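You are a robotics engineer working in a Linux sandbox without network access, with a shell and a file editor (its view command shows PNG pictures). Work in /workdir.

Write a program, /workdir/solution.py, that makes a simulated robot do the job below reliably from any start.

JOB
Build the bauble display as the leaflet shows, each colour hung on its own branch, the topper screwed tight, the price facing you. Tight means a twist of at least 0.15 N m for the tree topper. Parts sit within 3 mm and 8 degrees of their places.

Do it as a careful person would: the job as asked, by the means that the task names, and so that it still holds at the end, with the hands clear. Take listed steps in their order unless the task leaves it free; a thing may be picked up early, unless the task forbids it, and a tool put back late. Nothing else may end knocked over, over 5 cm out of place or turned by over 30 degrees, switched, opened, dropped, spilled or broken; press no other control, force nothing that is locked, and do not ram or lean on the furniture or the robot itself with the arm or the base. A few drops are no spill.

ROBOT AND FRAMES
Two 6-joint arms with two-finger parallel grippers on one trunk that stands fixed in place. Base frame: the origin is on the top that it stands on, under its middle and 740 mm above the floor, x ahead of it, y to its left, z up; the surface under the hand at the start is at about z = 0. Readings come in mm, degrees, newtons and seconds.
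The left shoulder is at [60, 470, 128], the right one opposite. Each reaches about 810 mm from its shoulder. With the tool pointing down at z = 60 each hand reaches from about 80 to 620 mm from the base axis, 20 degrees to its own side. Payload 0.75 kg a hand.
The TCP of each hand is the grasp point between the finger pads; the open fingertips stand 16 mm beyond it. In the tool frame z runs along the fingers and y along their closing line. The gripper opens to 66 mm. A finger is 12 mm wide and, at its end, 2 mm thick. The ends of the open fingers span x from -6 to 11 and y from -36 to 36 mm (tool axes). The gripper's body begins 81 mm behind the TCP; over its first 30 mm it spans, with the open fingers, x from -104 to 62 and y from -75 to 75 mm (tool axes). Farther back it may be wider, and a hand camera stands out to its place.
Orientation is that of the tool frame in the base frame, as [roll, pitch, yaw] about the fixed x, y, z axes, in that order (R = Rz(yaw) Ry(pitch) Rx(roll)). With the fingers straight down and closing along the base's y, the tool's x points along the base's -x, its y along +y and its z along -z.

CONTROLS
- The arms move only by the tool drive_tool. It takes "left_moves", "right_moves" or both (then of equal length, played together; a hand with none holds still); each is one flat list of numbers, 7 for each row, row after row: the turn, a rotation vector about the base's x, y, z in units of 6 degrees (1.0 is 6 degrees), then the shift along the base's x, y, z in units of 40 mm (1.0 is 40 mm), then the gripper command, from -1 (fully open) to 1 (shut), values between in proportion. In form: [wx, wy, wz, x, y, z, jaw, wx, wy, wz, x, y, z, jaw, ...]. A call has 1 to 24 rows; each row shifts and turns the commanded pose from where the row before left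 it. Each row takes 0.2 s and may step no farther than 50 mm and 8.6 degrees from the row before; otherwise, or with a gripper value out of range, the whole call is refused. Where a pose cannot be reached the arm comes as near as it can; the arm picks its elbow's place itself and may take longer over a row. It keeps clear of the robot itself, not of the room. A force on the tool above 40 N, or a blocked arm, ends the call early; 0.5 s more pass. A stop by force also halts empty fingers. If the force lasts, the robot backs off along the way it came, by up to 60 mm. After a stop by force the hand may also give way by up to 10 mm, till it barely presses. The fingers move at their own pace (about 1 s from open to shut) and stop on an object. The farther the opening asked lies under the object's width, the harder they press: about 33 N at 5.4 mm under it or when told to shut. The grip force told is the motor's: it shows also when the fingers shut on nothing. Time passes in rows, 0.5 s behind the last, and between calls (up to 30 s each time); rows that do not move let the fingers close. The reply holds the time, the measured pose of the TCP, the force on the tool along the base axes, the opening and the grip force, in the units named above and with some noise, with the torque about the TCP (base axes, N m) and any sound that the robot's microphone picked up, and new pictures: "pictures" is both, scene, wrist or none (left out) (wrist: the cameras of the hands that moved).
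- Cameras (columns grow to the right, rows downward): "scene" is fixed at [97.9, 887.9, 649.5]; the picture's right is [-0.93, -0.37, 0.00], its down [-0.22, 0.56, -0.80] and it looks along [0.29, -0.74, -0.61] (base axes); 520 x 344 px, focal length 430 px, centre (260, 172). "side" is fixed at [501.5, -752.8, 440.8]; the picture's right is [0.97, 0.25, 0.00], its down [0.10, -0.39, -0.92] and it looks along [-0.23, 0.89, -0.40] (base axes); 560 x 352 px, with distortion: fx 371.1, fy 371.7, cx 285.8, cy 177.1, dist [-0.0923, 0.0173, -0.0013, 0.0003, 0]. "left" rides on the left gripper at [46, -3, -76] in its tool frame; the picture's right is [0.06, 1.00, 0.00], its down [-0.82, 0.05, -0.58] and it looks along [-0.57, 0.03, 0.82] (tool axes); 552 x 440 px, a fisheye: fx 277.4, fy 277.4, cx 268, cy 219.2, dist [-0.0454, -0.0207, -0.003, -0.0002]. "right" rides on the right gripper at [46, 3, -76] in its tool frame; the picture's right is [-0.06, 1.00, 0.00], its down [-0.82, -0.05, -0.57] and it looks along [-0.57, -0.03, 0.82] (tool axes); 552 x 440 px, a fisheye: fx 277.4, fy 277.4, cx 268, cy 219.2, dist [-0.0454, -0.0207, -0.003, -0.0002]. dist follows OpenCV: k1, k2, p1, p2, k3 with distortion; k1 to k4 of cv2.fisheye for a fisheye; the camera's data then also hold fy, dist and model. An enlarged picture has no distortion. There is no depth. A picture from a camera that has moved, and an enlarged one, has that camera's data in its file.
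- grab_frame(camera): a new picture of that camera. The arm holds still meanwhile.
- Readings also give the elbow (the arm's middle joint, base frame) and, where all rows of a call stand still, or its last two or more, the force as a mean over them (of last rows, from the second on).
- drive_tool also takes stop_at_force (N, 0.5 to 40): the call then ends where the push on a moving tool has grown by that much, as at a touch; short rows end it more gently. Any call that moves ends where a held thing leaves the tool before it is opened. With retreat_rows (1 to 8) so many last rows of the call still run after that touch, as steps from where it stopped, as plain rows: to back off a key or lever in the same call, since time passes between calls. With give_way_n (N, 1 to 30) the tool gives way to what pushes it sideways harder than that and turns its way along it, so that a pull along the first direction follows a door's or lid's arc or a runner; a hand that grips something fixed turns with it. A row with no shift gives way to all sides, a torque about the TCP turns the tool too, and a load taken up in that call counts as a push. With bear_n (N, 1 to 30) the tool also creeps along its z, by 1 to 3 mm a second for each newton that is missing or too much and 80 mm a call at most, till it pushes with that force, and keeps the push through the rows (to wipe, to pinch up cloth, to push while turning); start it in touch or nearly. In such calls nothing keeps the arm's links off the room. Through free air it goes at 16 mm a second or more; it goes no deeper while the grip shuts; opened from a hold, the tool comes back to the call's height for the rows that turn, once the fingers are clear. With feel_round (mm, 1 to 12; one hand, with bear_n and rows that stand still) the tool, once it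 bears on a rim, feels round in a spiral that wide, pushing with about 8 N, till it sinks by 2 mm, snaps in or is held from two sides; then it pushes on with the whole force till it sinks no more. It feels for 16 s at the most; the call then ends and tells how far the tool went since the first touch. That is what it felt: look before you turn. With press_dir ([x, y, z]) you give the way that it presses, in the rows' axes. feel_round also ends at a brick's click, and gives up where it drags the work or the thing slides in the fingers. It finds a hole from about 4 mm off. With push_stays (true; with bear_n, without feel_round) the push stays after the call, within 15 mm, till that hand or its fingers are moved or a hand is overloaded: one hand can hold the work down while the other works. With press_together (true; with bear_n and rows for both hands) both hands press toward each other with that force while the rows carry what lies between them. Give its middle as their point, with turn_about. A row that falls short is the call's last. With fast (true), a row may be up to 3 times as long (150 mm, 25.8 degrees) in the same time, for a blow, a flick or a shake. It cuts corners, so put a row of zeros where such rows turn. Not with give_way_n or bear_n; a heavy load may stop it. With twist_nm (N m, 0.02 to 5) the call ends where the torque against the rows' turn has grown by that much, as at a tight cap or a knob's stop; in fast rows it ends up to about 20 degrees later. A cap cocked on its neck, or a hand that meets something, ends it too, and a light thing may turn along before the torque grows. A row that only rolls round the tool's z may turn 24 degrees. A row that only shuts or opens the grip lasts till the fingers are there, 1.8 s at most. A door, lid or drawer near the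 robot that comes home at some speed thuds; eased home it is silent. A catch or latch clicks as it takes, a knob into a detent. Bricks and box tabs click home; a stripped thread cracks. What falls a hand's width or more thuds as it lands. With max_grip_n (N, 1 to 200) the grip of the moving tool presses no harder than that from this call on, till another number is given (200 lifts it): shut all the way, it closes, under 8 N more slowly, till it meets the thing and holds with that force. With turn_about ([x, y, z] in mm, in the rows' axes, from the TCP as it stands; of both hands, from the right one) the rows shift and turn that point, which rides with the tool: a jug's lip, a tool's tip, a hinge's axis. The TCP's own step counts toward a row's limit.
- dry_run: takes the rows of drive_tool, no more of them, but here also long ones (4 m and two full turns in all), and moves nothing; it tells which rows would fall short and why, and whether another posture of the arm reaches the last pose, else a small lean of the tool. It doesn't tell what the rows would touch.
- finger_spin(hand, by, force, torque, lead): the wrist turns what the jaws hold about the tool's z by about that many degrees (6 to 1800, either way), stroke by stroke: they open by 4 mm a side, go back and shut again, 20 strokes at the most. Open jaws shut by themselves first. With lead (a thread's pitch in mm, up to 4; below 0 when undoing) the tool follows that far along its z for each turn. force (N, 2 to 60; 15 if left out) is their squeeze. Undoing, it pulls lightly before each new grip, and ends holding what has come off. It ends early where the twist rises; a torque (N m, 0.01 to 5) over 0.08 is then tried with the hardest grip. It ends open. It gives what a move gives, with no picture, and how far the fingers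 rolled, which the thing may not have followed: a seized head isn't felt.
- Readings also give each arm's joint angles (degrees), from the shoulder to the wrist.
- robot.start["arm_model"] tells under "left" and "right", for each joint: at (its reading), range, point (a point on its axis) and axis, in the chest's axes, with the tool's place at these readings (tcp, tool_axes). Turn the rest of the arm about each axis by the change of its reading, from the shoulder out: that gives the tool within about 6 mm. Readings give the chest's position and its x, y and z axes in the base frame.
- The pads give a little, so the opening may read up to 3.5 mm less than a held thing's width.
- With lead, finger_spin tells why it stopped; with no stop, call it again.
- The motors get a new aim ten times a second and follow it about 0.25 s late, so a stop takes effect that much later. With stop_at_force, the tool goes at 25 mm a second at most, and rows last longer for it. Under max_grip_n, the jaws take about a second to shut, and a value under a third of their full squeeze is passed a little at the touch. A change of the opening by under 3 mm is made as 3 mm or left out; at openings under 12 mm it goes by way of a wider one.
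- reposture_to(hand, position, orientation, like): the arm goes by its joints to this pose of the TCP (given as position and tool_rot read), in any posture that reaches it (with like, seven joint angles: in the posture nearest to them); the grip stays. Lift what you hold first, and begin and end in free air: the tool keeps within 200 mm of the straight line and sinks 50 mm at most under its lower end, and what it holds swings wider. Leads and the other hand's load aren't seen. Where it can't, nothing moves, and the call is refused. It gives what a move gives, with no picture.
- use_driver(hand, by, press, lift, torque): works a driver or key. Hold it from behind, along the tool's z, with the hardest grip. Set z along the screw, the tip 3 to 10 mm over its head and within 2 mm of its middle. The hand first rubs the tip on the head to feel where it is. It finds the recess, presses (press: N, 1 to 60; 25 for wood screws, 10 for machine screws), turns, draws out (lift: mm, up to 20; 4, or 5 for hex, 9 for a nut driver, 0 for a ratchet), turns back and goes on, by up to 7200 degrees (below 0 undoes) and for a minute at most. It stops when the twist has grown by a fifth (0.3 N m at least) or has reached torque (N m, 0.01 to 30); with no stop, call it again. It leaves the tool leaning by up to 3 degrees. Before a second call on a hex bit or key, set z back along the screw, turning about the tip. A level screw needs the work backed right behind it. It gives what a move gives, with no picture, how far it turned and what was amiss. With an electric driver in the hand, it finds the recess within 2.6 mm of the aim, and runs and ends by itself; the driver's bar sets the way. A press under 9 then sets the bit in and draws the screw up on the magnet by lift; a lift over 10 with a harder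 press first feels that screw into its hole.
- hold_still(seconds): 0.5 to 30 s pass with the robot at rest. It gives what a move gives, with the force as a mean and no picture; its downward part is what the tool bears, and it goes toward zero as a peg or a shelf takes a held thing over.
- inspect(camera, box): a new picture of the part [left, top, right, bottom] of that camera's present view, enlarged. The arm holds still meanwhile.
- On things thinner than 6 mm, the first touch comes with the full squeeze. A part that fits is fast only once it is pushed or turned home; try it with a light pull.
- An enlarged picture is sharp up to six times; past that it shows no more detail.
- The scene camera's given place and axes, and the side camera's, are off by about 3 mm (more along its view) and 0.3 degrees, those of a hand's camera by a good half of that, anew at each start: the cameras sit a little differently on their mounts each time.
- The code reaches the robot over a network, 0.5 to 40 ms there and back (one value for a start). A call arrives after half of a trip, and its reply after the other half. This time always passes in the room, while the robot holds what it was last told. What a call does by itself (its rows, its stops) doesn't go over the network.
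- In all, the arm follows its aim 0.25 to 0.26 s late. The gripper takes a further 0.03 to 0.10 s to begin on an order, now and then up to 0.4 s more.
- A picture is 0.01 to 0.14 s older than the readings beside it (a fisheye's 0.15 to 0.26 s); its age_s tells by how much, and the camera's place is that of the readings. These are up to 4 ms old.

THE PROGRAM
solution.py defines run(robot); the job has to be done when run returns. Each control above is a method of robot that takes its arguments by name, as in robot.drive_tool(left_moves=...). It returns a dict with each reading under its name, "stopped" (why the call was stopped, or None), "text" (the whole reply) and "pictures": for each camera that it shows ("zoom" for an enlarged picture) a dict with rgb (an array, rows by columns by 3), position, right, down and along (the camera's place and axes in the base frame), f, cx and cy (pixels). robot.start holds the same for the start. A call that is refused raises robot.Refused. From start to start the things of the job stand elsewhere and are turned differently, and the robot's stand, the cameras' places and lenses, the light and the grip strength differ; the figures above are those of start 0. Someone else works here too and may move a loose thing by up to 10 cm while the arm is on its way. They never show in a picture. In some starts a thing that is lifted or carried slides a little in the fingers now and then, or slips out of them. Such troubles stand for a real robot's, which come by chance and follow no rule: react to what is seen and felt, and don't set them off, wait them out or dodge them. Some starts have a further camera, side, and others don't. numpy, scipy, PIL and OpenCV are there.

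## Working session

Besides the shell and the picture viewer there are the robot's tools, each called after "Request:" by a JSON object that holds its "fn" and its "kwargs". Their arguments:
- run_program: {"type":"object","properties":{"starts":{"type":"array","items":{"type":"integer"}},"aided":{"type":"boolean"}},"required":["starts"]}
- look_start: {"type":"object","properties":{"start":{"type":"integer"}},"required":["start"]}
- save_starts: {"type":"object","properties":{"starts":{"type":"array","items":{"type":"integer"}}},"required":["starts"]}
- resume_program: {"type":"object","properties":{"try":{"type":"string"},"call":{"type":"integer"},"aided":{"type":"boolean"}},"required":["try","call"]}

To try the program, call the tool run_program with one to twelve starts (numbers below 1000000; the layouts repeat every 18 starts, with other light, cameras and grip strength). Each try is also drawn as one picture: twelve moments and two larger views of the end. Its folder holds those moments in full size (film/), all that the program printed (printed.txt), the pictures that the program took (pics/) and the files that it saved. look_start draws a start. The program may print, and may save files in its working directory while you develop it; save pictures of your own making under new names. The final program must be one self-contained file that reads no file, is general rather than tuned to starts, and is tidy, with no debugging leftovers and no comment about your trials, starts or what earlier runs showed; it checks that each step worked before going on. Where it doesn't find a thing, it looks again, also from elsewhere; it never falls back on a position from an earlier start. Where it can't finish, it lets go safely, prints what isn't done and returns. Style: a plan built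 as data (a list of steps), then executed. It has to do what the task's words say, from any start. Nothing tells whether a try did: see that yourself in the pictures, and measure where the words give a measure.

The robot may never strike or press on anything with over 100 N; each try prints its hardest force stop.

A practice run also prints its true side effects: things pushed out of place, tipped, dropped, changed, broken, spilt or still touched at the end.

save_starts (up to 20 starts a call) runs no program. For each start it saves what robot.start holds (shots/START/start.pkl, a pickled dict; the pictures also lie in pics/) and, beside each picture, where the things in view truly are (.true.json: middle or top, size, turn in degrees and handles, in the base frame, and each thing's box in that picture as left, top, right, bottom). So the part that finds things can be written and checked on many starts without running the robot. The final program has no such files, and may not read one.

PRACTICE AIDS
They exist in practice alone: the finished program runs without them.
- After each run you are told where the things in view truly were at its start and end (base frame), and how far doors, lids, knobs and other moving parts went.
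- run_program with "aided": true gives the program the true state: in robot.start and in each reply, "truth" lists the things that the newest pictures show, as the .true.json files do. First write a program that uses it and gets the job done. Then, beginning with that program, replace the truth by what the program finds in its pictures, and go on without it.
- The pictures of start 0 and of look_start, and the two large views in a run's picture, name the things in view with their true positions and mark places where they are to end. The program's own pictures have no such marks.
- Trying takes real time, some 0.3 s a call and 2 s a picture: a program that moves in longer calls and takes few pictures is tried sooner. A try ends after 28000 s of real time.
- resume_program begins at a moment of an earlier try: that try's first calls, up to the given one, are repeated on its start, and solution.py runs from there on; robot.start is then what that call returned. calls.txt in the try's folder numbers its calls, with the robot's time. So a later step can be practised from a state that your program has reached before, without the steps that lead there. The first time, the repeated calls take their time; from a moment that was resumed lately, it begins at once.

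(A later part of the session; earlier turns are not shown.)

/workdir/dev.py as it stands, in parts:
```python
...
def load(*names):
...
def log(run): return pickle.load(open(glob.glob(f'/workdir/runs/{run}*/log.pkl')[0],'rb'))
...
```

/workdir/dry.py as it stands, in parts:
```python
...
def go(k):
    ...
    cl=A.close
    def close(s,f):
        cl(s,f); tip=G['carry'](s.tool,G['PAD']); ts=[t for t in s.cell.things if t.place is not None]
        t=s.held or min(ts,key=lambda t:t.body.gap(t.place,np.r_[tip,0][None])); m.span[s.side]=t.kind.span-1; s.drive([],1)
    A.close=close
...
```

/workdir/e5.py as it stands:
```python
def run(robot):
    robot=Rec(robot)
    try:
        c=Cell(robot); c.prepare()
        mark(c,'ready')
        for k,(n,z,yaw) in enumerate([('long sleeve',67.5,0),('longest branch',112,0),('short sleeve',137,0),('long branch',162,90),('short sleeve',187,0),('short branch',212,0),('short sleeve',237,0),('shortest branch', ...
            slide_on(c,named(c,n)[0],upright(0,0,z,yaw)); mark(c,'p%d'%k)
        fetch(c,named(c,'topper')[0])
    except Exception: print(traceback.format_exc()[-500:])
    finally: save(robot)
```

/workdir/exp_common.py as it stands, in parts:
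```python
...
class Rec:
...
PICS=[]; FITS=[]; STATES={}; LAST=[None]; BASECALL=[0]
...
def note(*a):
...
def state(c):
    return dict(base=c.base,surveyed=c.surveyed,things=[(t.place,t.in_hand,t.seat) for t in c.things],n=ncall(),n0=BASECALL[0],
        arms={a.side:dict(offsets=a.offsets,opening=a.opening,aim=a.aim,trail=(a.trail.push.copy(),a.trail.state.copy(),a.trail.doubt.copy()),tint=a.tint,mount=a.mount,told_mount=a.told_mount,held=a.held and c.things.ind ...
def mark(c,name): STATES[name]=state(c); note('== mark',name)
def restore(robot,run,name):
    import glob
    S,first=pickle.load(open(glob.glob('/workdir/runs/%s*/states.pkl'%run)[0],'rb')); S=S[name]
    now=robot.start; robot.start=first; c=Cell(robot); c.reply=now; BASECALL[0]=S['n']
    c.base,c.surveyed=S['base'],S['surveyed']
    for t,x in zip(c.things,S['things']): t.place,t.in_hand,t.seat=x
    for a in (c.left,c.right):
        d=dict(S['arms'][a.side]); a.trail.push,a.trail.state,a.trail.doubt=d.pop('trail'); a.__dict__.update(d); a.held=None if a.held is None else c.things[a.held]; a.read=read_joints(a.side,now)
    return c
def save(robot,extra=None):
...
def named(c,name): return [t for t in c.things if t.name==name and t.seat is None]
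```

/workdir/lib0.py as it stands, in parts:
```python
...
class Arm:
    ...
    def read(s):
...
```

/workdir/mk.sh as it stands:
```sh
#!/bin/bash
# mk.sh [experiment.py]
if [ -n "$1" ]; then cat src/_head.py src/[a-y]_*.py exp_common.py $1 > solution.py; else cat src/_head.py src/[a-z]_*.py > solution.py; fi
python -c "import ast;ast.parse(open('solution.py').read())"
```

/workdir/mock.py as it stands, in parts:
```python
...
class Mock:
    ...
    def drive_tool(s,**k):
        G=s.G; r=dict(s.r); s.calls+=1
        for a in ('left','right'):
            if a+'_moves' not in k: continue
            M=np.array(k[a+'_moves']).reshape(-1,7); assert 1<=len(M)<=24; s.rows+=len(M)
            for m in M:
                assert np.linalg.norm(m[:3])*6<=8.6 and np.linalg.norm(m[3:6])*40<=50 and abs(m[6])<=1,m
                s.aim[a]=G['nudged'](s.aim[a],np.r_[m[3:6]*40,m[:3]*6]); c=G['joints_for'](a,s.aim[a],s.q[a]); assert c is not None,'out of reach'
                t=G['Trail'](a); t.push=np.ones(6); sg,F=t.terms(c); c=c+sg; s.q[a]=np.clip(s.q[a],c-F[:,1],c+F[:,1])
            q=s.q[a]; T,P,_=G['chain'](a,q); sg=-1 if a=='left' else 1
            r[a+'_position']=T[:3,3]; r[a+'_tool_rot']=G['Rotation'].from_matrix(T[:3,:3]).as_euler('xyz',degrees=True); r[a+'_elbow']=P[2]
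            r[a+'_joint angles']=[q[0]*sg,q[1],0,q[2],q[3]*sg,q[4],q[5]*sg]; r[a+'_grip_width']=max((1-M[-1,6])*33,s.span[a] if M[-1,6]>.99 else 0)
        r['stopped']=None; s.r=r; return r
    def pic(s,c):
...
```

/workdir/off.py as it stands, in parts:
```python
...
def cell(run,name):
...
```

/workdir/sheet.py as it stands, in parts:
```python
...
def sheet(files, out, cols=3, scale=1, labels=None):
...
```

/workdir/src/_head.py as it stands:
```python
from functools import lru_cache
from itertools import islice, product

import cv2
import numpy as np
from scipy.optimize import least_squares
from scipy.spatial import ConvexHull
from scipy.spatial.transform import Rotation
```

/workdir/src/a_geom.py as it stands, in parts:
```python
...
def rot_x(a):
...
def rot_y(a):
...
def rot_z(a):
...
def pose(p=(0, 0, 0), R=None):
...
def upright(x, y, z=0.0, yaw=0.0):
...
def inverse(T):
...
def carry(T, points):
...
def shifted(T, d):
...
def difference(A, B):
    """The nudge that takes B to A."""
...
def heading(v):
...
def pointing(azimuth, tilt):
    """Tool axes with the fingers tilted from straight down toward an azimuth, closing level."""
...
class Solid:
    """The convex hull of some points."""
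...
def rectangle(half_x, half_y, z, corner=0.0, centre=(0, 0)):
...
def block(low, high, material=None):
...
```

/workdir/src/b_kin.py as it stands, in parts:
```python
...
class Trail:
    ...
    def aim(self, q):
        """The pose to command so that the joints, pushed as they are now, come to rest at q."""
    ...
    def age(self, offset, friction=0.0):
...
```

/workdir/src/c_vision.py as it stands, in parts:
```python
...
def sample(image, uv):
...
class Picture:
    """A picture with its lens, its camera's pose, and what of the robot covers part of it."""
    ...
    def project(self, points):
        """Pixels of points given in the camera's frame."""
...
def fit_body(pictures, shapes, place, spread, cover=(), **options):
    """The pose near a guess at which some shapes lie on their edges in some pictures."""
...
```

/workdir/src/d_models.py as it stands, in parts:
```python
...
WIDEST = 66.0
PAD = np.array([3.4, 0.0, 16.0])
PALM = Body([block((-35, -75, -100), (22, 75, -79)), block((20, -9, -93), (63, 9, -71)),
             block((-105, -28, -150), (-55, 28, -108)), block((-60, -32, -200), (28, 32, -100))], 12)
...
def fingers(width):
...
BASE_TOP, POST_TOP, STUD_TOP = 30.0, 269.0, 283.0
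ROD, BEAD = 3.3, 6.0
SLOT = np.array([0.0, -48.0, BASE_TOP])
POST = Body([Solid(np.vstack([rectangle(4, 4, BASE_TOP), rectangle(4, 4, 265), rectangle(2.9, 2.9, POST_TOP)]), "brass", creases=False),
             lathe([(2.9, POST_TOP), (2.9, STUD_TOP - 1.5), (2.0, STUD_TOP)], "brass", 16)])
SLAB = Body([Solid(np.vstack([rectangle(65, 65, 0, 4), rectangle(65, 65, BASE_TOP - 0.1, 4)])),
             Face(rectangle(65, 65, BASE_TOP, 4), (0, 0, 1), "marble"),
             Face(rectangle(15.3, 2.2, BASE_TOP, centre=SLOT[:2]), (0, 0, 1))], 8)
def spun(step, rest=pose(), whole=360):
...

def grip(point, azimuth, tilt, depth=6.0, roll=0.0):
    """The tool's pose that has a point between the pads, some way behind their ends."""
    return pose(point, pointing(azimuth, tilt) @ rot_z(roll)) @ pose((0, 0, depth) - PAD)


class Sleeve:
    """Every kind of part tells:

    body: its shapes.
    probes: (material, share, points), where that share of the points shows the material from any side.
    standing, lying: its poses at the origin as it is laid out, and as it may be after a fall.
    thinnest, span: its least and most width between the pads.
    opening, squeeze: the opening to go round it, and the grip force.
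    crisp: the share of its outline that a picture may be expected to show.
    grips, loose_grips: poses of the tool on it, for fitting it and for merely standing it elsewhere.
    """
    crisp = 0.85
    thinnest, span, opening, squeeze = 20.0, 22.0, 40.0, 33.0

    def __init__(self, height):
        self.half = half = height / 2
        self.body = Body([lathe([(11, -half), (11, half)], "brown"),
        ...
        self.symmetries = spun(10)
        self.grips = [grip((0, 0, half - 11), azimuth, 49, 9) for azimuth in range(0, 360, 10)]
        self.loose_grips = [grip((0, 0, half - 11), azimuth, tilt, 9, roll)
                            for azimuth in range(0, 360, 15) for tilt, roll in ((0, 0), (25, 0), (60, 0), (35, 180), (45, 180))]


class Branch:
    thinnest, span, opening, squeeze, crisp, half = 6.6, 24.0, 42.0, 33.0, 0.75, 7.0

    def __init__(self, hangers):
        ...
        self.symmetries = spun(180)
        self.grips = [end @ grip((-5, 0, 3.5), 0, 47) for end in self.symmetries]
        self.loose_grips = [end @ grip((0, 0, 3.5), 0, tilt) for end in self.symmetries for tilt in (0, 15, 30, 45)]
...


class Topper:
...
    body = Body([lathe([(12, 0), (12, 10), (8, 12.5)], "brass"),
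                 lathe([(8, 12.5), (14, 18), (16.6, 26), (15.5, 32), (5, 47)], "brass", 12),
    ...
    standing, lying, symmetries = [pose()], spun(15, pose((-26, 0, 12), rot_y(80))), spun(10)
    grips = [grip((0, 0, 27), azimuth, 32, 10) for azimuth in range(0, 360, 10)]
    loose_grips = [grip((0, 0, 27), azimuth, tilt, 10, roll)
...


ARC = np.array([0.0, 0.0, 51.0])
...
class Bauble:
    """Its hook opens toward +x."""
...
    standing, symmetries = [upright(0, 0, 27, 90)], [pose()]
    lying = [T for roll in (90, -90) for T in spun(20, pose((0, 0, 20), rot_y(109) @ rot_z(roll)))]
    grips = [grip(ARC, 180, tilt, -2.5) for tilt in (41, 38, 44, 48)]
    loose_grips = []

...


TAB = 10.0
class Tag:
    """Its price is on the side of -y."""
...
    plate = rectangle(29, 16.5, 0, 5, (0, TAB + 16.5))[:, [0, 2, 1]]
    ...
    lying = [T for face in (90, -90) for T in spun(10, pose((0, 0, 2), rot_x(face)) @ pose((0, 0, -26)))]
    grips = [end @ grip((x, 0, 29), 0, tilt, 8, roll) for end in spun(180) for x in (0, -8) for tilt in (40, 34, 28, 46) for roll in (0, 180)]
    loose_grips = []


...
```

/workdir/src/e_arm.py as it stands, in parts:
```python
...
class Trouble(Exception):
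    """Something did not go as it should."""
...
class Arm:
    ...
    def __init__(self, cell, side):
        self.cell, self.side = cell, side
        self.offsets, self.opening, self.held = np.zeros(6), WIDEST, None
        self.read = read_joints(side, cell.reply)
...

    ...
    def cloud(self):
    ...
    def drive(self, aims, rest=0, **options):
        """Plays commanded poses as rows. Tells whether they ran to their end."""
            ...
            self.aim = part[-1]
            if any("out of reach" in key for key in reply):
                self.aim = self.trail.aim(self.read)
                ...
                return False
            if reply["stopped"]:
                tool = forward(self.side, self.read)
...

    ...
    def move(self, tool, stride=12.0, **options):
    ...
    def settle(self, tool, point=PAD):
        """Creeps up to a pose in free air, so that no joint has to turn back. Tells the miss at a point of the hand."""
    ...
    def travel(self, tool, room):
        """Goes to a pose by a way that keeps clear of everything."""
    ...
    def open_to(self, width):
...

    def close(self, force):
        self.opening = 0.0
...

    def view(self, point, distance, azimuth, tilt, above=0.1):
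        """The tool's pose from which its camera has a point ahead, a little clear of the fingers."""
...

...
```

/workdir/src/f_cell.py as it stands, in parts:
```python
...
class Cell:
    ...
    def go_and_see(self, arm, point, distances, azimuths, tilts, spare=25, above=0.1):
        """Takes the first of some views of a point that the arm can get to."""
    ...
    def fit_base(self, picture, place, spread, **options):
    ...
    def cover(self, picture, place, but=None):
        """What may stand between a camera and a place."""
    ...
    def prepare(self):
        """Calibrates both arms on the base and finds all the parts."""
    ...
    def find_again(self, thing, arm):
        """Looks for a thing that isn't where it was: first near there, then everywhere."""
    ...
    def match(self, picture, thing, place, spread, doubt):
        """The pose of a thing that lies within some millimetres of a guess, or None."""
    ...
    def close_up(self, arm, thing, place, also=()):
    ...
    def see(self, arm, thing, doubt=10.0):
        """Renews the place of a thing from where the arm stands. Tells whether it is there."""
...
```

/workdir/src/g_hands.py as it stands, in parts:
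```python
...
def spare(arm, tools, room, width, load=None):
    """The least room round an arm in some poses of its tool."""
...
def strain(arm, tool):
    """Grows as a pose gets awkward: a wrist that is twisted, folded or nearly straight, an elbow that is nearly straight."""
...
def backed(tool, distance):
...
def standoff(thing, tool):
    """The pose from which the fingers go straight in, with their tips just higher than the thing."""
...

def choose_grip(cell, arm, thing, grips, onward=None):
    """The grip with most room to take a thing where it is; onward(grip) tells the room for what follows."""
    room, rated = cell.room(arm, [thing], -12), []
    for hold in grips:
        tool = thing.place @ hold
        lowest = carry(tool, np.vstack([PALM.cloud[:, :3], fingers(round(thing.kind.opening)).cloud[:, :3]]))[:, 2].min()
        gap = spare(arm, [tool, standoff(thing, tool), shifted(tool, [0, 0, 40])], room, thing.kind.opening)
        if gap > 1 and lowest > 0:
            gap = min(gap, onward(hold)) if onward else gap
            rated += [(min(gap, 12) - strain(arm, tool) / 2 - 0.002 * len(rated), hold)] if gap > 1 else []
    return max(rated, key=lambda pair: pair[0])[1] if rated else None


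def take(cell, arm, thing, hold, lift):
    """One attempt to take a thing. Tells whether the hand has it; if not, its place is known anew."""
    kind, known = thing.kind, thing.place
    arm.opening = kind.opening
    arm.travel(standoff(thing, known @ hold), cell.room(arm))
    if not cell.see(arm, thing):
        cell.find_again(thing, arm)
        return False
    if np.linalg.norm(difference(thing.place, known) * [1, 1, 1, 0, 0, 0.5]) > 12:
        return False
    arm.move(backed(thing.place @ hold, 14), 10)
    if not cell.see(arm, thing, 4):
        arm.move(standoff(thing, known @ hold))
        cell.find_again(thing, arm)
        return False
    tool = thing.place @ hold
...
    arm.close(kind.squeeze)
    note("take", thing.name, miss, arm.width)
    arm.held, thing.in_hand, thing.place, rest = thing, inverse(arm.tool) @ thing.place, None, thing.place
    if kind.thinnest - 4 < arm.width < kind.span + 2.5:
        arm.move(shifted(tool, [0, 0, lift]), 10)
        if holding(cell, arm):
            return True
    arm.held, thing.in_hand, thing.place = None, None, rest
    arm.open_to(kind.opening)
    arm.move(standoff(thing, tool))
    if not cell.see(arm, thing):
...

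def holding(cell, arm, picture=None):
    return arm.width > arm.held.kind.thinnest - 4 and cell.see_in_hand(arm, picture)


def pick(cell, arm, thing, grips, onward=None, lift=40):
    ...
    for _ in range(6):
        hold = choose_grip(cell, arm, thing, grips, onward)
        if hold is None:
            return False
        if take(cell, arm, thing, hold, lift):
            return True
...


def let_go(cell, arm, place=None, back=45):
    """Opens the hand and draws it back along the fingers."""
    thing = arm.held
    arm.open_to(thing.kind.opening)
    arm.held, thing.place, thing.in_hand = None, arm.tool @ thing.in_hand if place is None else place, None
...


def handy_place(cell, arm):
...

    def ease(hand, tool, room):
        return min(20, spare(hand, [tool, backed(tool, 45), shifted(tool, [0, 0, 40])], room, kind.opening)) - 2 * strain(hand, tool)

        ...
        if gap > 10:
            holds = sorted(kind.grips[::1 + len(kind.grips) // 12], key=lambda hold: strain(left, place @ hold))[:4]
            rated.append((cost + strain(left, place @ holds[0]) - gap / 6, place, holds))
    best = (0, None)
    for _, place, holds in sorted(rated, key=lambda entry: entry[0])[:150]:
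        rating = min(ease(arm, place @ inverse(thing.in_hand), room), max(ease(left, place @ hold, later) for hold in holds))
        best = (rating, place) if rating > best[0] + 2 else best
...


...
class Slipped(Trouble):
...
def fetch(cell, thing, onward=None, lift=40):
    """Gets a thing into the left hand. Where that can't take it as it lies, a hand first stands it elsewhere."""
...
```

```bash
cd /workdir; export OMP_NUM_THREADS=1 OPENBLAS_NUM_THREADS=1; cat > ed.py <<'E'
def sub(f,a,b,n=1):
    s=open(f).read(); assert s.count(a)==n or (n==0 and s.count(a)),(f,a,s.count(a)); open(f,'w').write(s.replace(a,b))
def cut(f,a,b,new):
    s=open(f).read(); i=s.index(a); j=s.index(b,i) if b else len(s); open(f,'w').write(s[:i]+new+s[j:])
E
python - <<'E'
from ed import *
f='src/d_models.py'
cut(f,'def grip(point','class Sleeve','''class Grip:
    """The tool's pose on a part that has a point between the pads, some way behind their ends; span is the part's width there."""

    def __init__(self, span, point, azimuth, tilt, depth, roll=0.0, frame=pose()):
        self.tool = frame @ pose(point, pointing(azimuth, tilt) @ rot_z(roll)) @ pose((0, 0, depth) - PAD)
        self.span, self.opening = span, span + (18 if span > 10 else 13)


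''')
sub(f,"    thinnest, span: its least and most width between the pads.\n    opening, squeeze: the opening to go round it, and the grip force.\n","")
sub(f,"grips, loose_grips: poses of the tool on it, for fitting","grips, loose_grips: ways to hold it, for fitting")
sub(f,"    thinnest, span, opening, squeeze = 20.0, 22.0, 40.0, 33.0\n","")
sub(f,"[grip((0, 0, half - 11), azimuth, 49, 9)","[Grip(22, (0, 0, half - 11), azimuth, 49, 9)")
sub(f,"[grip((0, 0, half - 11), azimuth, tilt, 9, roll)","[Grip(22, (0, 0, half - 11), azimuth, tilt, 9, roll)")
sub(f,"    thinnest, span, opening, squeeze, crisp, half = 6.6, 24.0, 42.0, 33.0, 0.75, 7.0","    crisp, half = 0.75, 7.0")
cut(f,"        self.grips = [end @","\n\nclass Topper",'''        self.grips = [Grip(24, (-5, 0, 3.5), 0, 47, 6, frame=end) for end in self.symmetries]
        self.loose_grips = [Grip(24, (0, 0, 3.5), 0, tilt, 6, frame=end) for end in self.symmetries for tilt in (0, 15, 30, 45)]
        self.loose_grips += [Grip(2 * ROD, (x, 0, 0), 0, tilt, 2.5, frame=end @ pose(R=rot_x(aside)))
                             for end in self.symmetries for x in (-24, 24) for aside in (20, -20) for tilt in (0, 20)]
''')
sub(f,"    thinnest, span, opening, squeeze, crisp, half = 28.0, 33.0, 52.0, 33.0, 0.6, 0.0","    crisp, half = 0.6, 0.0")
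sub(f,"[grip((0, 0, 27)","[Grip(33, (0, 0, 27)",2)
sub(f,"    thinnest, span, opening, squeeze, crisp = 1.6, 1.6, 22.0, 20.0, 0.45","    crisp = 0.45")
sub(f,"[grip(ARC,","[Grip(1.6, ARC,")
sub(f,"    thinnest, span, opening, squeeze, crisp = 4.0, 4.0, 24.0, 33.0, 0.6","    crisp = 0.6")
sub(f,"[end @ grip((x, 0, 29), 0, tilt, 8, roll) for end in spun(180) for x in (0, -8) for tilt in (40, 34, 28, 46) for roll in (0, 180)]","[Grip(4, (x, 0, 29), 0, tilt, 8, roll, end) for end, x, tilt, roll in product(spun(180), (0, -8), (40, 34, 28, 46), (0, 180))]")
f='src/g_hands.py'
cut(f,'def choose_grip','def holding','''def choose_grip(cell, arm, thing, grips, onward=None):
    """The grip with most room to take a thing where it is; onward(grip) tells the room for what follows."""
    room, rated = cell.room(arm, [thing], -12), []
    for grip in grips:
        tool = thing.place @ grip.tool
        lowest = carry(tool, np.vstack([PALM.cloud[:, :3], fingers(round(grip.opening)).cloud[:, :3]]))[:, 2].min()
        gap = spare(arm, [tool, standoff(thing, tool), shifted(tool, [0, 0, 40])], room, grip.opening) if lowest > 0 else 0
        if gap > 1 and onward:
            gap = min(gap, onward(grip))
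        if gap > 1:
            rated.append((min(gap, 12) - strain(arm, tool) / 2 - 0.002 * len(rated), grip))
    return max(rated, key=lambda pair: pair[0])[1] if rated else None


def take(cell, arm, thing, grip, lift):
    """One attempt to take a thing. Tells whether the hand has it; if not, its place is known anew."""
    known, arm.grip, arm.opening = thing.place, grip, grip.opening
    arm.travel(standoff(thing, known @ grip.tool), cell.room(arm))
    if not cell.see(arm, thing):
        cell.find_again(thing, arm)
        return False
    if np.linalg.norm(difference(thing.place, known) * [1, 1, 1, 0, 0, 0.5]) > 12:
        return False
    arm.move(backed(thing.place @ grip.tool, 14), 10)
    if not cell.see(arm, thing, 4):
        arm.move(standoff(thing, known @ grip.tool))
        cell.find_again(thing, arm)
        return False
    tool = thing.place @ grip.tool
    miss = arm.settle(tool)
    arm.close()
    note("take", thing.name, miss, arm.width)
    arm.held, thing.in_hand, thing.place, rest = thing, inverse(arm.tool) @ thing.place, None, thing.place
    if arm.pinches():
        arm.move(shifted(tool, [0, 0, lift]), 10)
        if holding(cell, arm):
            return True
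    arm.held, thing.in_hand, thing.place = None, None, rest
    arm.open_to(grip.opening)
    arm.move(standoff(thing, tool))
    if not cell.see(arm, thing):
        cell.find_again(thing, arm)
    return False


''')
sub(f,"arm.width > arm.held.kind.thinnest - 4 and","arm.pinches() and")
sub(f,'''        hold = choose_grip(cell, arm, thing, grips, onward)
        if hold is None:
            return False
        if take(cell, arm, thing, hold, lift):''','''        grip = choose_grip(cell, arm, thing, grips, onward)
        if grip is None:
            return False
        if take(cell, arm, thing, grip, lift):''')
sub(f,"arm.open_to(thing.kind.opening)","arm.open_to(arm.grip.opening)")
sub(f,'''    def ease(hand, tool, room):
        return min(20, spare(hand, [tool, backed(tool, 45), shifted(tool, [0, 0, 40])], room, kind.opening))''','''    def ease(hand, tool, room):
        return min(20, spare(hand, [tool, backed(tool, 45), shifted(tool, [0, 0, 40])], room, kind.grips[0].opening))''')
sub(f,"holds = sorted(kind.grips[::1 + len(kind.grips) // 12], key=lambda hold: strain(left, place @ hold))[:4]","tools = sorted((place @ grip.tool for grip in kind.grips[::1 + len(kind.grips) // 12]), key=lambda tool: strain(left, tool))[:4]")
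sub(f,"strain(left, place @ holds[0]) - gap / 6, place, holds))","strain(left, tools[0]) - gap / 6, place, tools))")
sub(f,"for _, place, holds in","for _, place, tools in")
sub(f,"max(ease(left, place @ hold, later) for hold in holds))","max(ease(left, tool, later) for tool in tools))")
f='src/e_arm.py'
sub(f,"self.offsets, self.opening, self.held = np.zeros(6), WIDEST, None","self.offsets, self.opening, self.held, self.grip = np.zeros(6), WIDEST, None, None")
cut(f,"    def close(self, force)","    def view",'''    def close(self, force=200):
        self.opening = 0.0
        self.drive([], 1, max_grip_n=force)
        self.drive([], 2)

    def pinches(self):
        """Whether the opening suits the grip; the pads give a little."""
        return -5.5 < self.width - self.grip.span < 2.5

''')
sub('src/h_post.py',"room, thing.kind.opening)","room, arm.grip.opening)")
sub('dry.py',"def close(s,f):\n        cl(s,f);","def close(s,*f):\n        cl(s,*f);")
sub('dry.py',"t.kind.span-1","max(0,s.grip.span-1)")
sub('exp_common.py',"opening=a.opening,","opening=a.opening,grip=a.grip and a.grip.__dict__,")
sub('exp_common.py',"a.__dict__.update(d);","g=d.pop('grip',None); a.grip=g and type('G',(),g)(); a.__dict__.update(d);")
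sub('exp_common.py',"grip=a.grip and a.grip.__dict__","grip=a.grip and dict(tool=a.grip.tool,span=a.grip.span,opening=a.grip.opening)")
E
cat > src/i_tag.py <<'E'


# ---------------------------------------------------------------- the price tag

def sight_slot(cell, thing, seat):
    """The base's pose as the left hand finds it by the slot, from either side of it."""
    arm, pictures = cell.left, []
    for aside in (-16, 10):
        tool = cell.base @ shifted(seat, [0, aside, TAB + 14]) @ inverse(thing.in_hand)
        arm.move(tool) if pictures else arm.travel(tool, cell.room(arm))
        pictures.append(cell.close_up(arm, thing, arm.tool @ thing.in_hand, [carry(cell.base, rectangle(45, 20, BASE_TOP, centre=SLOT[:2]))]))
        if not holding(cell, arm, pictures[-1]):
            raise Slipped(arm)
        pictures[-1].cover.append((thing.body.shapes, inverse(arm.mount) @ thing.in_hand, 0.5))
    base, fit = fit_body(pictures, SLAB.shapes + POST.shapes, cell.base, [4, 4, 2, 0.4, 0.4, 1], slide=40, reaches=(14, 10, 6, 4, 2.5, 2))
    note("post", pictures, fit, base @ seat, cell.base @ seat)
    if min(fit.support) < 0.4:
        raise Trouble("the slot is not where it was")
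    return base


def slot_in(cell, thing, seat):
    """Stands the price tag in its slot."""
    arm = cell.left

    def onward(grip):
        tool = cell.base @ seat @ grip.tool
        return spare(arm, [tool, backed(tool, 45), shifted(tool, [0, 0, 30])], cell.room(arm), grip.opening) - strain(arm, tool)

    fetch(cell, thing, onward)
    note("dry", heading(arm.tool[:3, 2]), arm.tool[2, :3])
    for _ in range(4):
        base = sight_slot(cell, thing, seat)
        mark(cell, "slot")

        def at(height):
            return base @ shifted(seat, [0, 0, height]) @ inverse(thing.in_hand)

        arm.move(at(TAB + 9), 6)
        miss = arm.settle(at(TAB + 1.5), thing.in_hand[:3, 3])
        arm.drive([], 2, bear_n=8, feel_round=4, press_dir=[0, 0, -1])
        note("felt", miss, difference(inverse(base) @ arm.tool @ thing.in_hand, seat), cell.reply["text"][:600])
        if difference(arm.tool, at(0))[2] < 4:
            break
        arm.move(at(TAB + 12), 5, free=False)
    else:
        raise Trouble("the price tag does not go into its slot")
    let_go(cell, arm, base @ seat)
    if not cell.see(arm, thing, 6) or np.linalg.norm(difference(thing.place, base @ seat)[:3]) > 4:
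        raise Trouble("the price tag is not in its slot")
    thing.seat, thing.place = seat, cell.base @ seat
E
python - <<'E'
from ed import *
cut('src/e_arm.py','''            if any("out of reach"''','''            if reply["stopped"]:''','''            if "bear_n" in options or any("out of reach" in key for key in reply):
                self.aim = self.trail.aim(self.read)
                self.trail.age(1.0)
                return False
''')
E
cat > e6.py <<'E'
def run(robot):
    robot=Rec(robot)
    try:
        c=Cell(robot); c.prepare()
        mark(c,'ready')
        slot_in(c,named(c,'price tag')[0],upright(0,-48,20)); mark(c,'tag')
    except Exception: print(traceback.format_exc()[-500:])
    finally: save(robot)
E
python - <<'E'
from ed import *
sub('mock.py',"        r['stopped']=None;","        r['text']=''; r['stopped']=None;")
sub('mock.py',"s.rows+=len(M)","s.rows+=len(M)\n            if 'bear_n' in k: M[0,5]-=11.5/40")
E
./mk.sh e5.py;  python dry.py 5 16 2>&1 | sed 's/ branch//g; s/\. */ /g' | cut -c1-250; ./mk.sh e6.py; python dry.py | cut -c1-200
```

```text
5 calls 276 rows 1472 19s r longest [ 170 -110 ] -100 | r long [ 290 -200 ] 120 | r short [ 320 -200 ] 120 | r shortest [ 320 -200 ] 120
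16 calls 295 rows 1606 27s r longest [ 230 -200 ] 120 | r long [ 260 -200 ] 120 | l short sleeve [ 200 -170 ] -80 | r short [ 320 -200 ] 120 | r shortest [ 320 -200 ] 120
0 calls 26 rows 110 2s 82.06016602092036 [ 0.5 -0.  -0.9]
1 calls 26 rows 106 2s 87.05838329430895 [ 0.5 -0.  -0.9]
2 calls 25 rows 98 1s -88.06791695428856 [ 0.5  0.  -0.9]
3 calls 27 rows 110 2s 89.06067028518078 [ 0.5 -0.  -0.9]
4 calls 26 rows 107 1s 92.05699031990609 [ 0.5 -0.  -0.9]
5 calls 27 rows 112 2s 91.05653825964329 [ 0.5 -0.  -0.9]
6 calls 26 rows 111 2s 85.06036316009101 [ 0.5 -0.  -0.9]
7 calls 26 rows 109 2s 89.0601701498057 [ 0.5 -0.  -0.9]
8 calls 26 rows 111 1s 87.05734183444942 [ 0.5 -0.  -0.9]
9 calls 25 rows 111 2s 86.05904301689347 [ 0.5 -0.  -0.9]
10 calls 26 rows 113 2s 91.0595278598584 [ 0.5 -0.  -0.9]
11 calls 25 rows 104 2s 89.05838982887916 [ 0.5 -0.  -0.9]
12 calls 25 rows 111 2s 83.06624333768922 [ 0.5 -0.  -0.9]
13 calls 26 rows 106 1s -94.07092445421141 [ 0.5  0.  -0.9]
14 calls 25 rows 106 2s 93.05717908238275 [ 0.5 -0.  -0.9]
15 calls 25 rows 100 2s 94.05223114523096 [ 0.5 -0.  -0.9]
16 calls 26 rows 100 1s 83.05995961258152 [ 0.5 -0.  -0.9]
17 calls 25 rows 104 2s 99.05321463694388 [ 0.5 -0.  -0.9]
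```

Request:
{"fn": "run_program", "kwargs": {"starts": [0]}}

```text
start 0: the program ran to its end; ended at 145 s after 97 calls; force stops 0; side effects: none; picture: runs/017_start0/film.png
truly, at the start (base frame, mm): marble base middle [373.0, 154.0, 141.0], turned -82.0 degrees; long sleeve middle [444.0, -2.0, 38.0], turned -101.0 degrees; longest branch middle [346.0, -242.0, 7.0], turned 13.0 degrees; hooked bauble middle [256.0, 486.0, 47.0], turned -98.0 degrees; hooked bauble middle [307.0, 418.0, 47.0], turned -98.0 degrees; hooked bauble middle [299.0, 359.0, 47.0], turned -98.0 degrees; hooked bauble middle [434.0, 462.0, 47.0], turned -98.0 degrees; short sleeve middle [158.0, 228.0, 18.0], turned -79.0 degrees; long branch middle [376.0, -155.0, 7.0], turned -4.0 degrees; hooked bauble middle [240.0, 367.0, 47.0], turned -98.0 degrees; hooked bauble middle [375.0, 470.0, 47.0], turned -98.0 degrees; short sleeve middle [355.0, 278.0, 18.0], turned -93.0 degrees; short branch middle [357.0, -102.0, 7.0], turned -1.0 degrees; hooked bauble middle [315.0, 478.0, 47.0], turned -98.0 degrees; hooked bauble middle [359.0, 351.0, 47.0], turned -98.0 degrees; short sleeve middle [401.0, 270.0, 18.0], turned -54.0 degrees
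truly, at the end (base frame, mm): marble base middle [373.0, 154.0, 141.0], turned -82.0 degrees; long sleeve middle [444.0, -2.0, 38.0], turned -101.0 degrees; longest branch middle [346.0, -242.0, 7.0], turned 13.0 degrees; hooked bauble middle [252.0, 488.0, 47.0], turned -98.0 degrees; hooked bauble middle [303.0, 420.0, 47.0], turned -98.0 degrees; hooked bauble middle [294.0, 361.0, 47.0], turned -98.0 degrees; hooked bauble middle [430.0, 462.0, 47.0], turned -98.0 degrees; short sleeve middle [158.0, 228.0, 18.0], turned -79.0 degrees; long branch middle [376.0, -155.0, 7.0], turned -4.0 degrees; hooked bauble middle [235.0, 369.0, 47.0], turned -98.0 degrees; hooked bauble middle [371.0, 471.0, 47.0], turned -98.0 degrees; short sleeve middle [355.0, 278.0, 18.0], turned -93.0 degrees; short branch middle [357.0, -102.0, 7.0], turned -1.0 degrees; hooked bauble middle [311.0, 479.0, 47.0], turned -98.0 degrees; hooked bauble middle [354.0, 352.0, 47.0], turned -98.0 degrees; short sleeve middle [401.0, 270.0, 18.0], turned -54.0 degrees
```

```bash
cd /workdir; cut -c1-900 runs/017*/notes.txt; S=0.8 python ov.py 017 23 24 25 26 27 28
```

```text
66 == mark ready
70 match price tag pic23 sup 0.72/249 [-6.7 -0.4 0.1 0.3 1.7 -0.3]
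73 match price tag pic24 sup 0.36/190 [0.1 0.2 0.1 -0.0 -0.0 -0.1]
78 take price tag [0.0 -0.7 0.6] 2.7
81 match price tag pic25 sup 1.00/78 [0.4 1.7 1.7 0.1 -0.1 0.1]
81 dry 83.6 [0.5 -0.0 -0.9]
87 match price tag pic26 sup 1.00/81 [0.1 0.3 -0.1 0.1 0.2 0.0]
90 match price tag pic27 sup 1.00/82 [-0.0 0.1 -0.2 0.1 0.0 -0.0]
90 post pic26,27 sup 0.49/76,1.00/223 [-0.6 -0.1 -0.6 0.1 -0.1 0.0]
90 == mark slot
93 felt [0.2 0.5 0.5] [-2.5 0.2 2.8 -0.2 1.3 0.4] clock: 141.1
left_position: [327.0, 151.3, 58.4]
left_tool_rot: [-173.7, -30.3, 97.8]
left_contact_force: [-1.4, 2.0, -1.5]
left_mean force: [0.59, 1.79, 12.69]
left_ft_torque: [-0.27, -0.1, -0.07]
left_grip_width: 2.7
left_grip_force: 33.0
left_joint angles: [53.9, 37.6, 0.0, 71.7, -8.3, 100.5, -26.0]
left_elbow: [196.0, 283.9, 328.9]
right_position: [231.4, -271.2, 250.7]
right_tool_rot: [179.0, 11.8, -160.4]
right_contact_force: [-0.7, 0.1, -0.9]
right_mean force: [5.94, 9.09, 5.29]
right_ft_torque: [0.11, -0.16, -0.04]
right_grip_width: 66.0
right_grip_force: 0.0
right_joint angles: [53.6,
97 match price tag pic28 sup 0.86/160 [0.4 1.4 -0.4 -0.4 -0.4 0.9]
97 == mark tag
```

View /workdir/v/a.png

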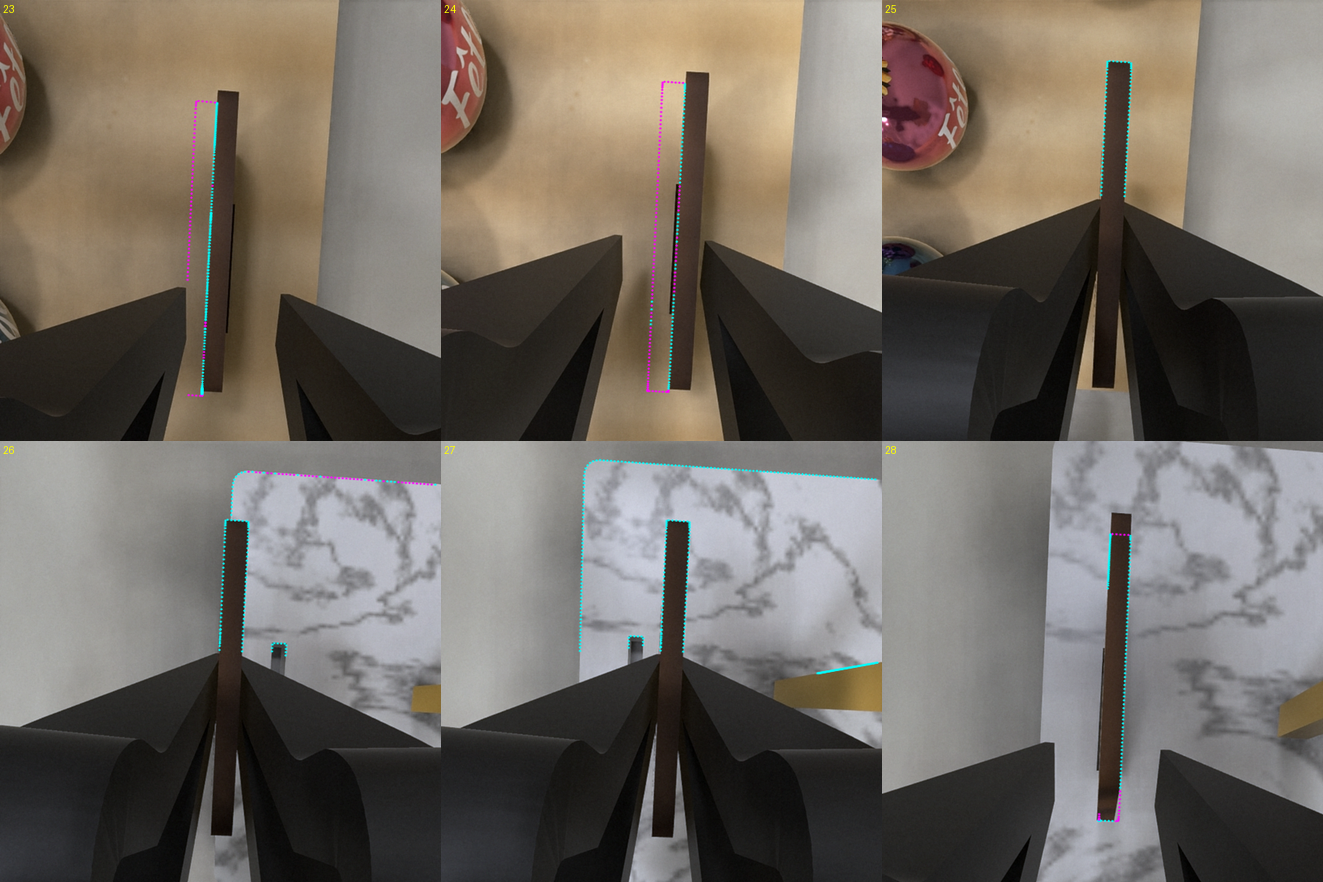

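```bash
cd /workdir; python - <<'E'
from dev import *
L=log('017'); print(L[93][2]['text'][700:]); print([k for k in L[93][2] if 'left_' not in k and 'right_' not in k]); print(L[92][2]['clock'],L[93][2]['clock'])
E
sed -n '95,99p' runs/017*/calls.txt | cut -c1-150
cat > e7.py <<'E'
def run(robot):
    robot=Rec(robot)
    try:
        c=restore(robot,'017','tag'); t=[t for t in c.things if t.name=='price tag'][0]; a=c.left; a.opening=66
        for az,tilt,d in ((0,25,170),(-35,25,170),(-30,0,170)):
            if c.go_and_see(a,carry(t.place,(0,0,20)),(d,d+30,d+60),(az,az-10,az-20),(tilt,tilt-10),12,0.2):
                p=c.close_up(a,t,t.place); b,f=c.fit_base(p,c.base,[3,3,2,.4,.4,1],reaches=(14,10,6,4,2.5,2)); note('post',[p],f,b,c.base); c.match(p,t,t.place,[3,3,3,1,1,1],4)
                PICS[-1]+=(b,)
    except Exception: print(traceback.format_exc()[-500:])
    finally: save(robot)
E
./mk.sh e7.py
```

```text
out the tool's z of: [150.0, -200.0]
the left tool went since the first touch: [0.2, 2.2, -5.5]
chest position: [-0.2, -0.0, 128.0]
chest axes: [[1.0, 0.0, 0.0], [0.0, 1.0, 0.0], [0.0, 0.0, 1.0]]
stopped in row 2 (left hand): it sank and bears again, or is held from two sides; the commanded pose is now the measured one
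['stopped', 'text', 'clock', "left joints allow a turn about the tool's z of", 'the left tool went since the first touch', 'chest position', 'chest axes', 'stopped in row 2 (left hand)']
128.3 141.1
95 143.8 s drive_tool
96 145.0 s hold_still
97 145.0 s inspect
```

Request:
{"fn": "resume_program", "kwargs": {"try": "017_start0", "call": 97}}

```text
start 0: the program ran to its end; ended at 156 s after 7 calls; force stops 0; side effects: none; picture: runs/018_start0/film.png
truly, at the start (base frame, mm): marble base middle [373.0, 154.0, 141.0], turned -82.0 degrees; long sleeve middle [444.0, -2.0, 38.0], turned -101.0 degrees; longest branch middle [346.0, -242.0, 7.0], turned 13.0 degrees; hooked bauble middle [256.0, 486.0, 47.0], turned -98.0 degrees; hooked bauble middle [307.0, 418.0, 47.0], turned -98.0 degrees; hooked bauble middle [299.0, 359.0, 47.0], turned -98.0 degrees; hooked bauble middle [434.0, 462.0, 47.0], turned -98.0 degrees; short sleeve middle [158.0, 228.0, 18.0], turned -79.0 degrees; long branch middle [376.0, -155.0, 7.0], turned -4.0 degrees; hooked bauble middle [240.0, 367.0, 47.0], turned -98.0 degrees; hooked bauble middle [375.0, 470.0, 47.0], turned -98.0 degrees; short sleeve middle [355.0, 278.0, 18.0], turned -93.0 degrees; short branch middle [357.0, -102.0, 7.0], turned -1.0 degrees; hooked bauble middle [315.0, 478.0, 47.0], turned -98.0 degrees; hooked bauble middle [359.0, 351.0, 47.0], turned -98.0 degrees; short sleeve middle [401.0, 270.0, 18.0], turned -54.0 degrees
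truly, at the end (base frame, mm): marble base middle [373.0, 154.0, 141.0], turned -82.0 degrees; long sleeve middle [444.0, -2.0, 38.0], turned -101.0 degrees; longest branch middle [346.0, -242.0, 7.0], turned 13.0 degrees; hooked bauble middle [252.0, 488.0, 47.0], turned -98.0 degrees; hooked bauble middle [303.0, 420.0, 47.0], turned -98.0 degrees; hooked bauble middle [294.0, 361.0, 47.0], turned -98.0 degrees; hooked bauble middle [430.0, 462.0, 47.0], turned -98.0 degrees; short sleeve middle [158.0, 228.0, 18.0], turned -79.0 degrees; long branch middle [376.0, -155.0, 7.0], turned -4.0 degrees; hooked bauble middle [235.0, 369.0, 47.0], turned -98.0 degrees; hooked bauble middle [371.0, 471.0, 47.0], turned -98.0 degrees; short sleeve middle [355.0, 278.0, 18.0], turned -93.0 degrees; short branch middle [357.0, -102.0, 7.0], turned -1.0 degrees; hooked bauble middle [311.0, 479.0, 47.0], turned -98.0 degrees; hooked bauble middle [354.0, 352.0, 47.0], turned -98.0 degrees; short sleeve middle [401.0, 270.0, 18.0], turned -54.0 degrees
```

```bash
cd /workdir; cut -c1-200 runs/018*/notes.txt; S=1.0 python ov.py 018 2 3 4
```

```text
101 post pic2 sup 0.87/422 [0.2 -0.0 -0.2 -0.1 0.1 -0.1]
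101 match price tag pic2 sup 0.11/266 [0.4 1.2 -0.2 -0.4 -0.1 0.3]
104 post pic3 sup 0.90/439 [-0.0 -0.1 0.2 0.1 0.0 -0.0]
104 match price tag pic3 sup 0.27/375 [-1.6 3.3 1.3 -0.2 0.5 -0.3]Traceback (most recent call last):
  File "/workdir/ov.py", line 8, in <module>
    im=np.clip(P[i][0]['rgb']/P[i][1]*1.25,0,255).astype(np.uint8).copy()
               ~^^^
IndexError: list index out of range
```

View /workdir/v/a.png

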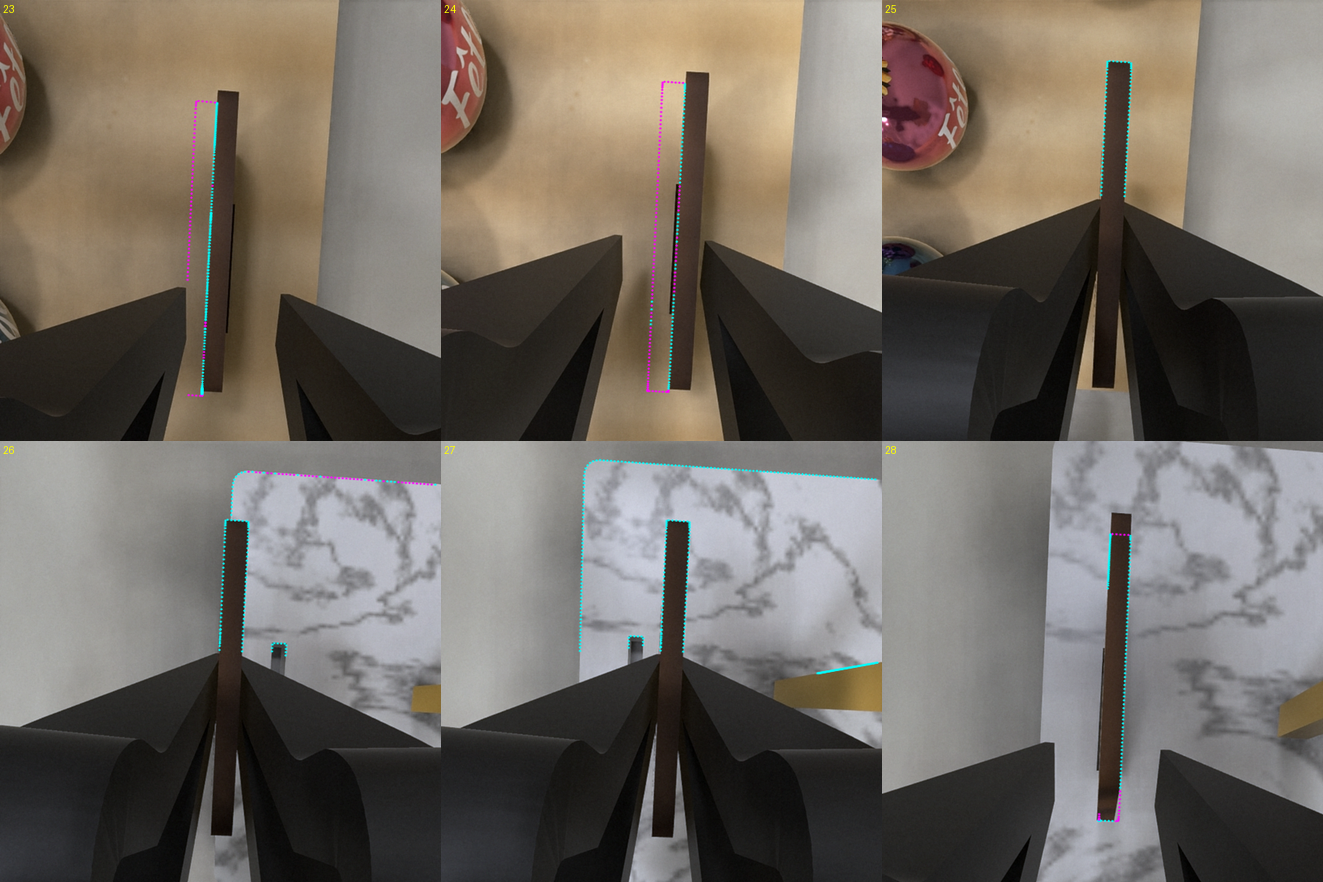

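```bash
cd /workdir; S=1.3 python ov.py 018 2 3
```

```text
(no output)
```

View /workdir/v/a.png

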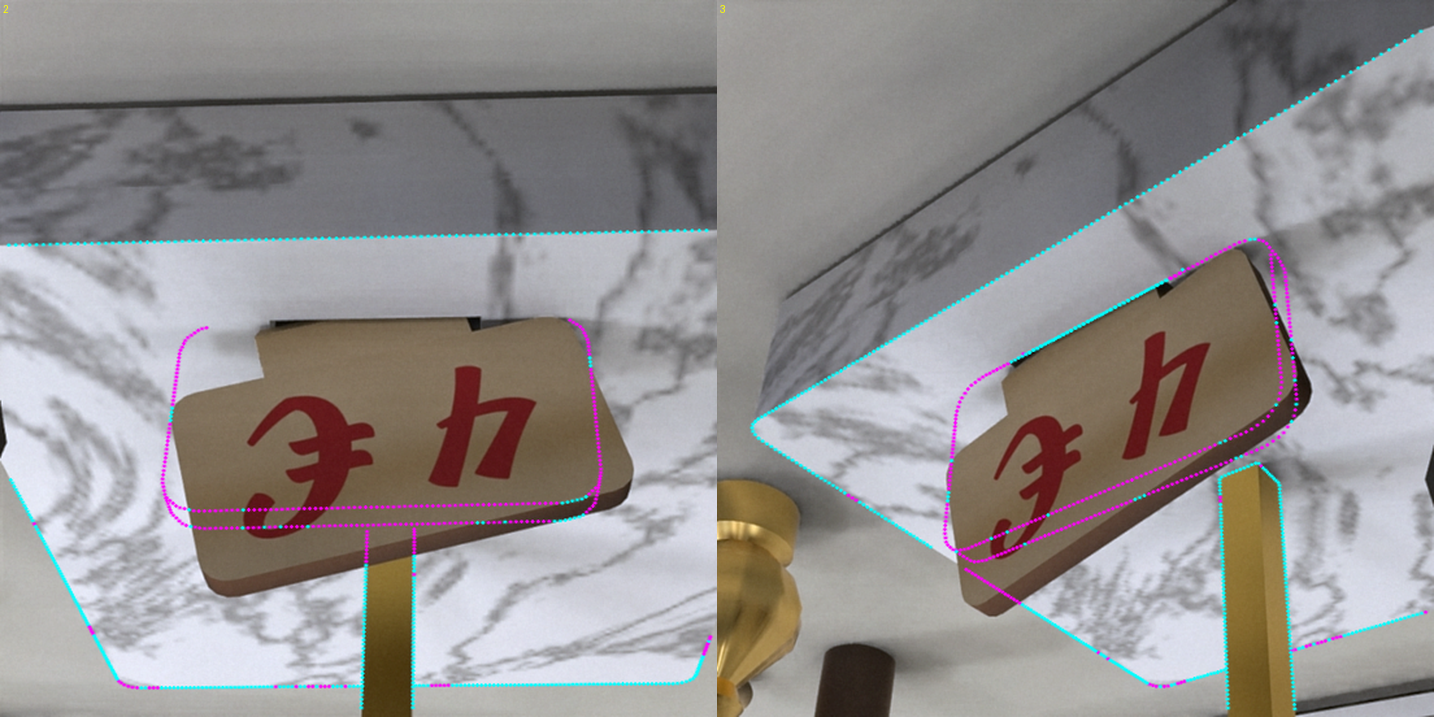

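```bash
cd /workdir; export OMP_NUM_THREADS=1 OPENBLAS_NUM_THREADS=1; cat > t27.py <<'E'
from dev import *
load('a_','b_','c_','d_')
from sheet import sheet
P,X=pickle.load(open(glob.glob('runs/018*/pics.pkl')[0],'rb'))
pics=[Picture(P[i][0],P[i][1],inverse(P[i][5])@P[i][2]) for i in (2,3)]   # in base frame
def tag(hx,h,r,tab,tw):
    plate = rectangle(hx, h/2, 0, r, (0, h/2))[:, [0, 2, 1]]
    return [Solid(np.vstack([plate - (0, 2, 0), plate + (0, 2, 0)]), "plywood"), block((-tw, -2, -tab), (tw, 2, 0), "plywood")]
for hx,h,r,tab in [(29,33,5,10),(29,30,4,10),(28,30,4,8),(29,31,4,8),(28,32,4,8)]:
  best=max((fit_body(pics,tag(hx,h,r,tab,15),pose((x,-48,35),rot_y(a)),[3,1,3,2,5,1],[(SLAB.shapes,pose())],reaches=(20,14,10,6,4,2.5,2)) for a in(-12,12) for x in (-2,2)),key=lambda r:sum(r[1].support))
  print(hx,h,r,tab,best[1].support,difference(best[0],pose((0,-48,30))))
T=best[0]
# rectify the front face
ims=[]
for p in pics:
    u,v=np.meshgrid(np.arange(-35,35,.1),np.arange(38,-14,-.1)); pts=np.c_[u.ravel(),np.full(u.size,-2),v.ravel()]
    uv=p.project(carry(inverse(p.camera)@T,pts)).reshape(*u.shape,2); im=np.clip(sample(p.colour,uv)*1.5,0,255).astype(np.uint8)
    im[::50]//=2; im[:,::50]//=2; ims.append(im)
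sheet(ims,'v/a.png',2,1.0,[0,1])
E
python t27.py
```

```text
29 33 5 10 [np.float64(0.6167979002624672), np.float64(0.6426512968299711)] [  0.89   0.27   5.71   0.4  -14.76   0.49]
29 30 4 10 [np.float64(0.6658415841584159), np.float64(0.6596306068601583)] [  0.12   0.08   8.51  -0.15 -14.71   0.46]
28 30 4 8 [np.float64(0.4837905236907731), np.float64(0.5366492146596858)] [ -0.49  -1.46   8.68  -2.21 -15.73  -1.09]
29 31 4 8 [np.float64(0.6756756756756757), np.float64(0.7135416666666666)] [  0.37  -0.57   7.46  -1.51 -14.68   0.32]
28 32 4 8 [np.float64(0.6035805626598465), np.float64(0.6108108108108108)] [ -0.29   0.03   6.4   -0.05 -14.85   0.31]
```

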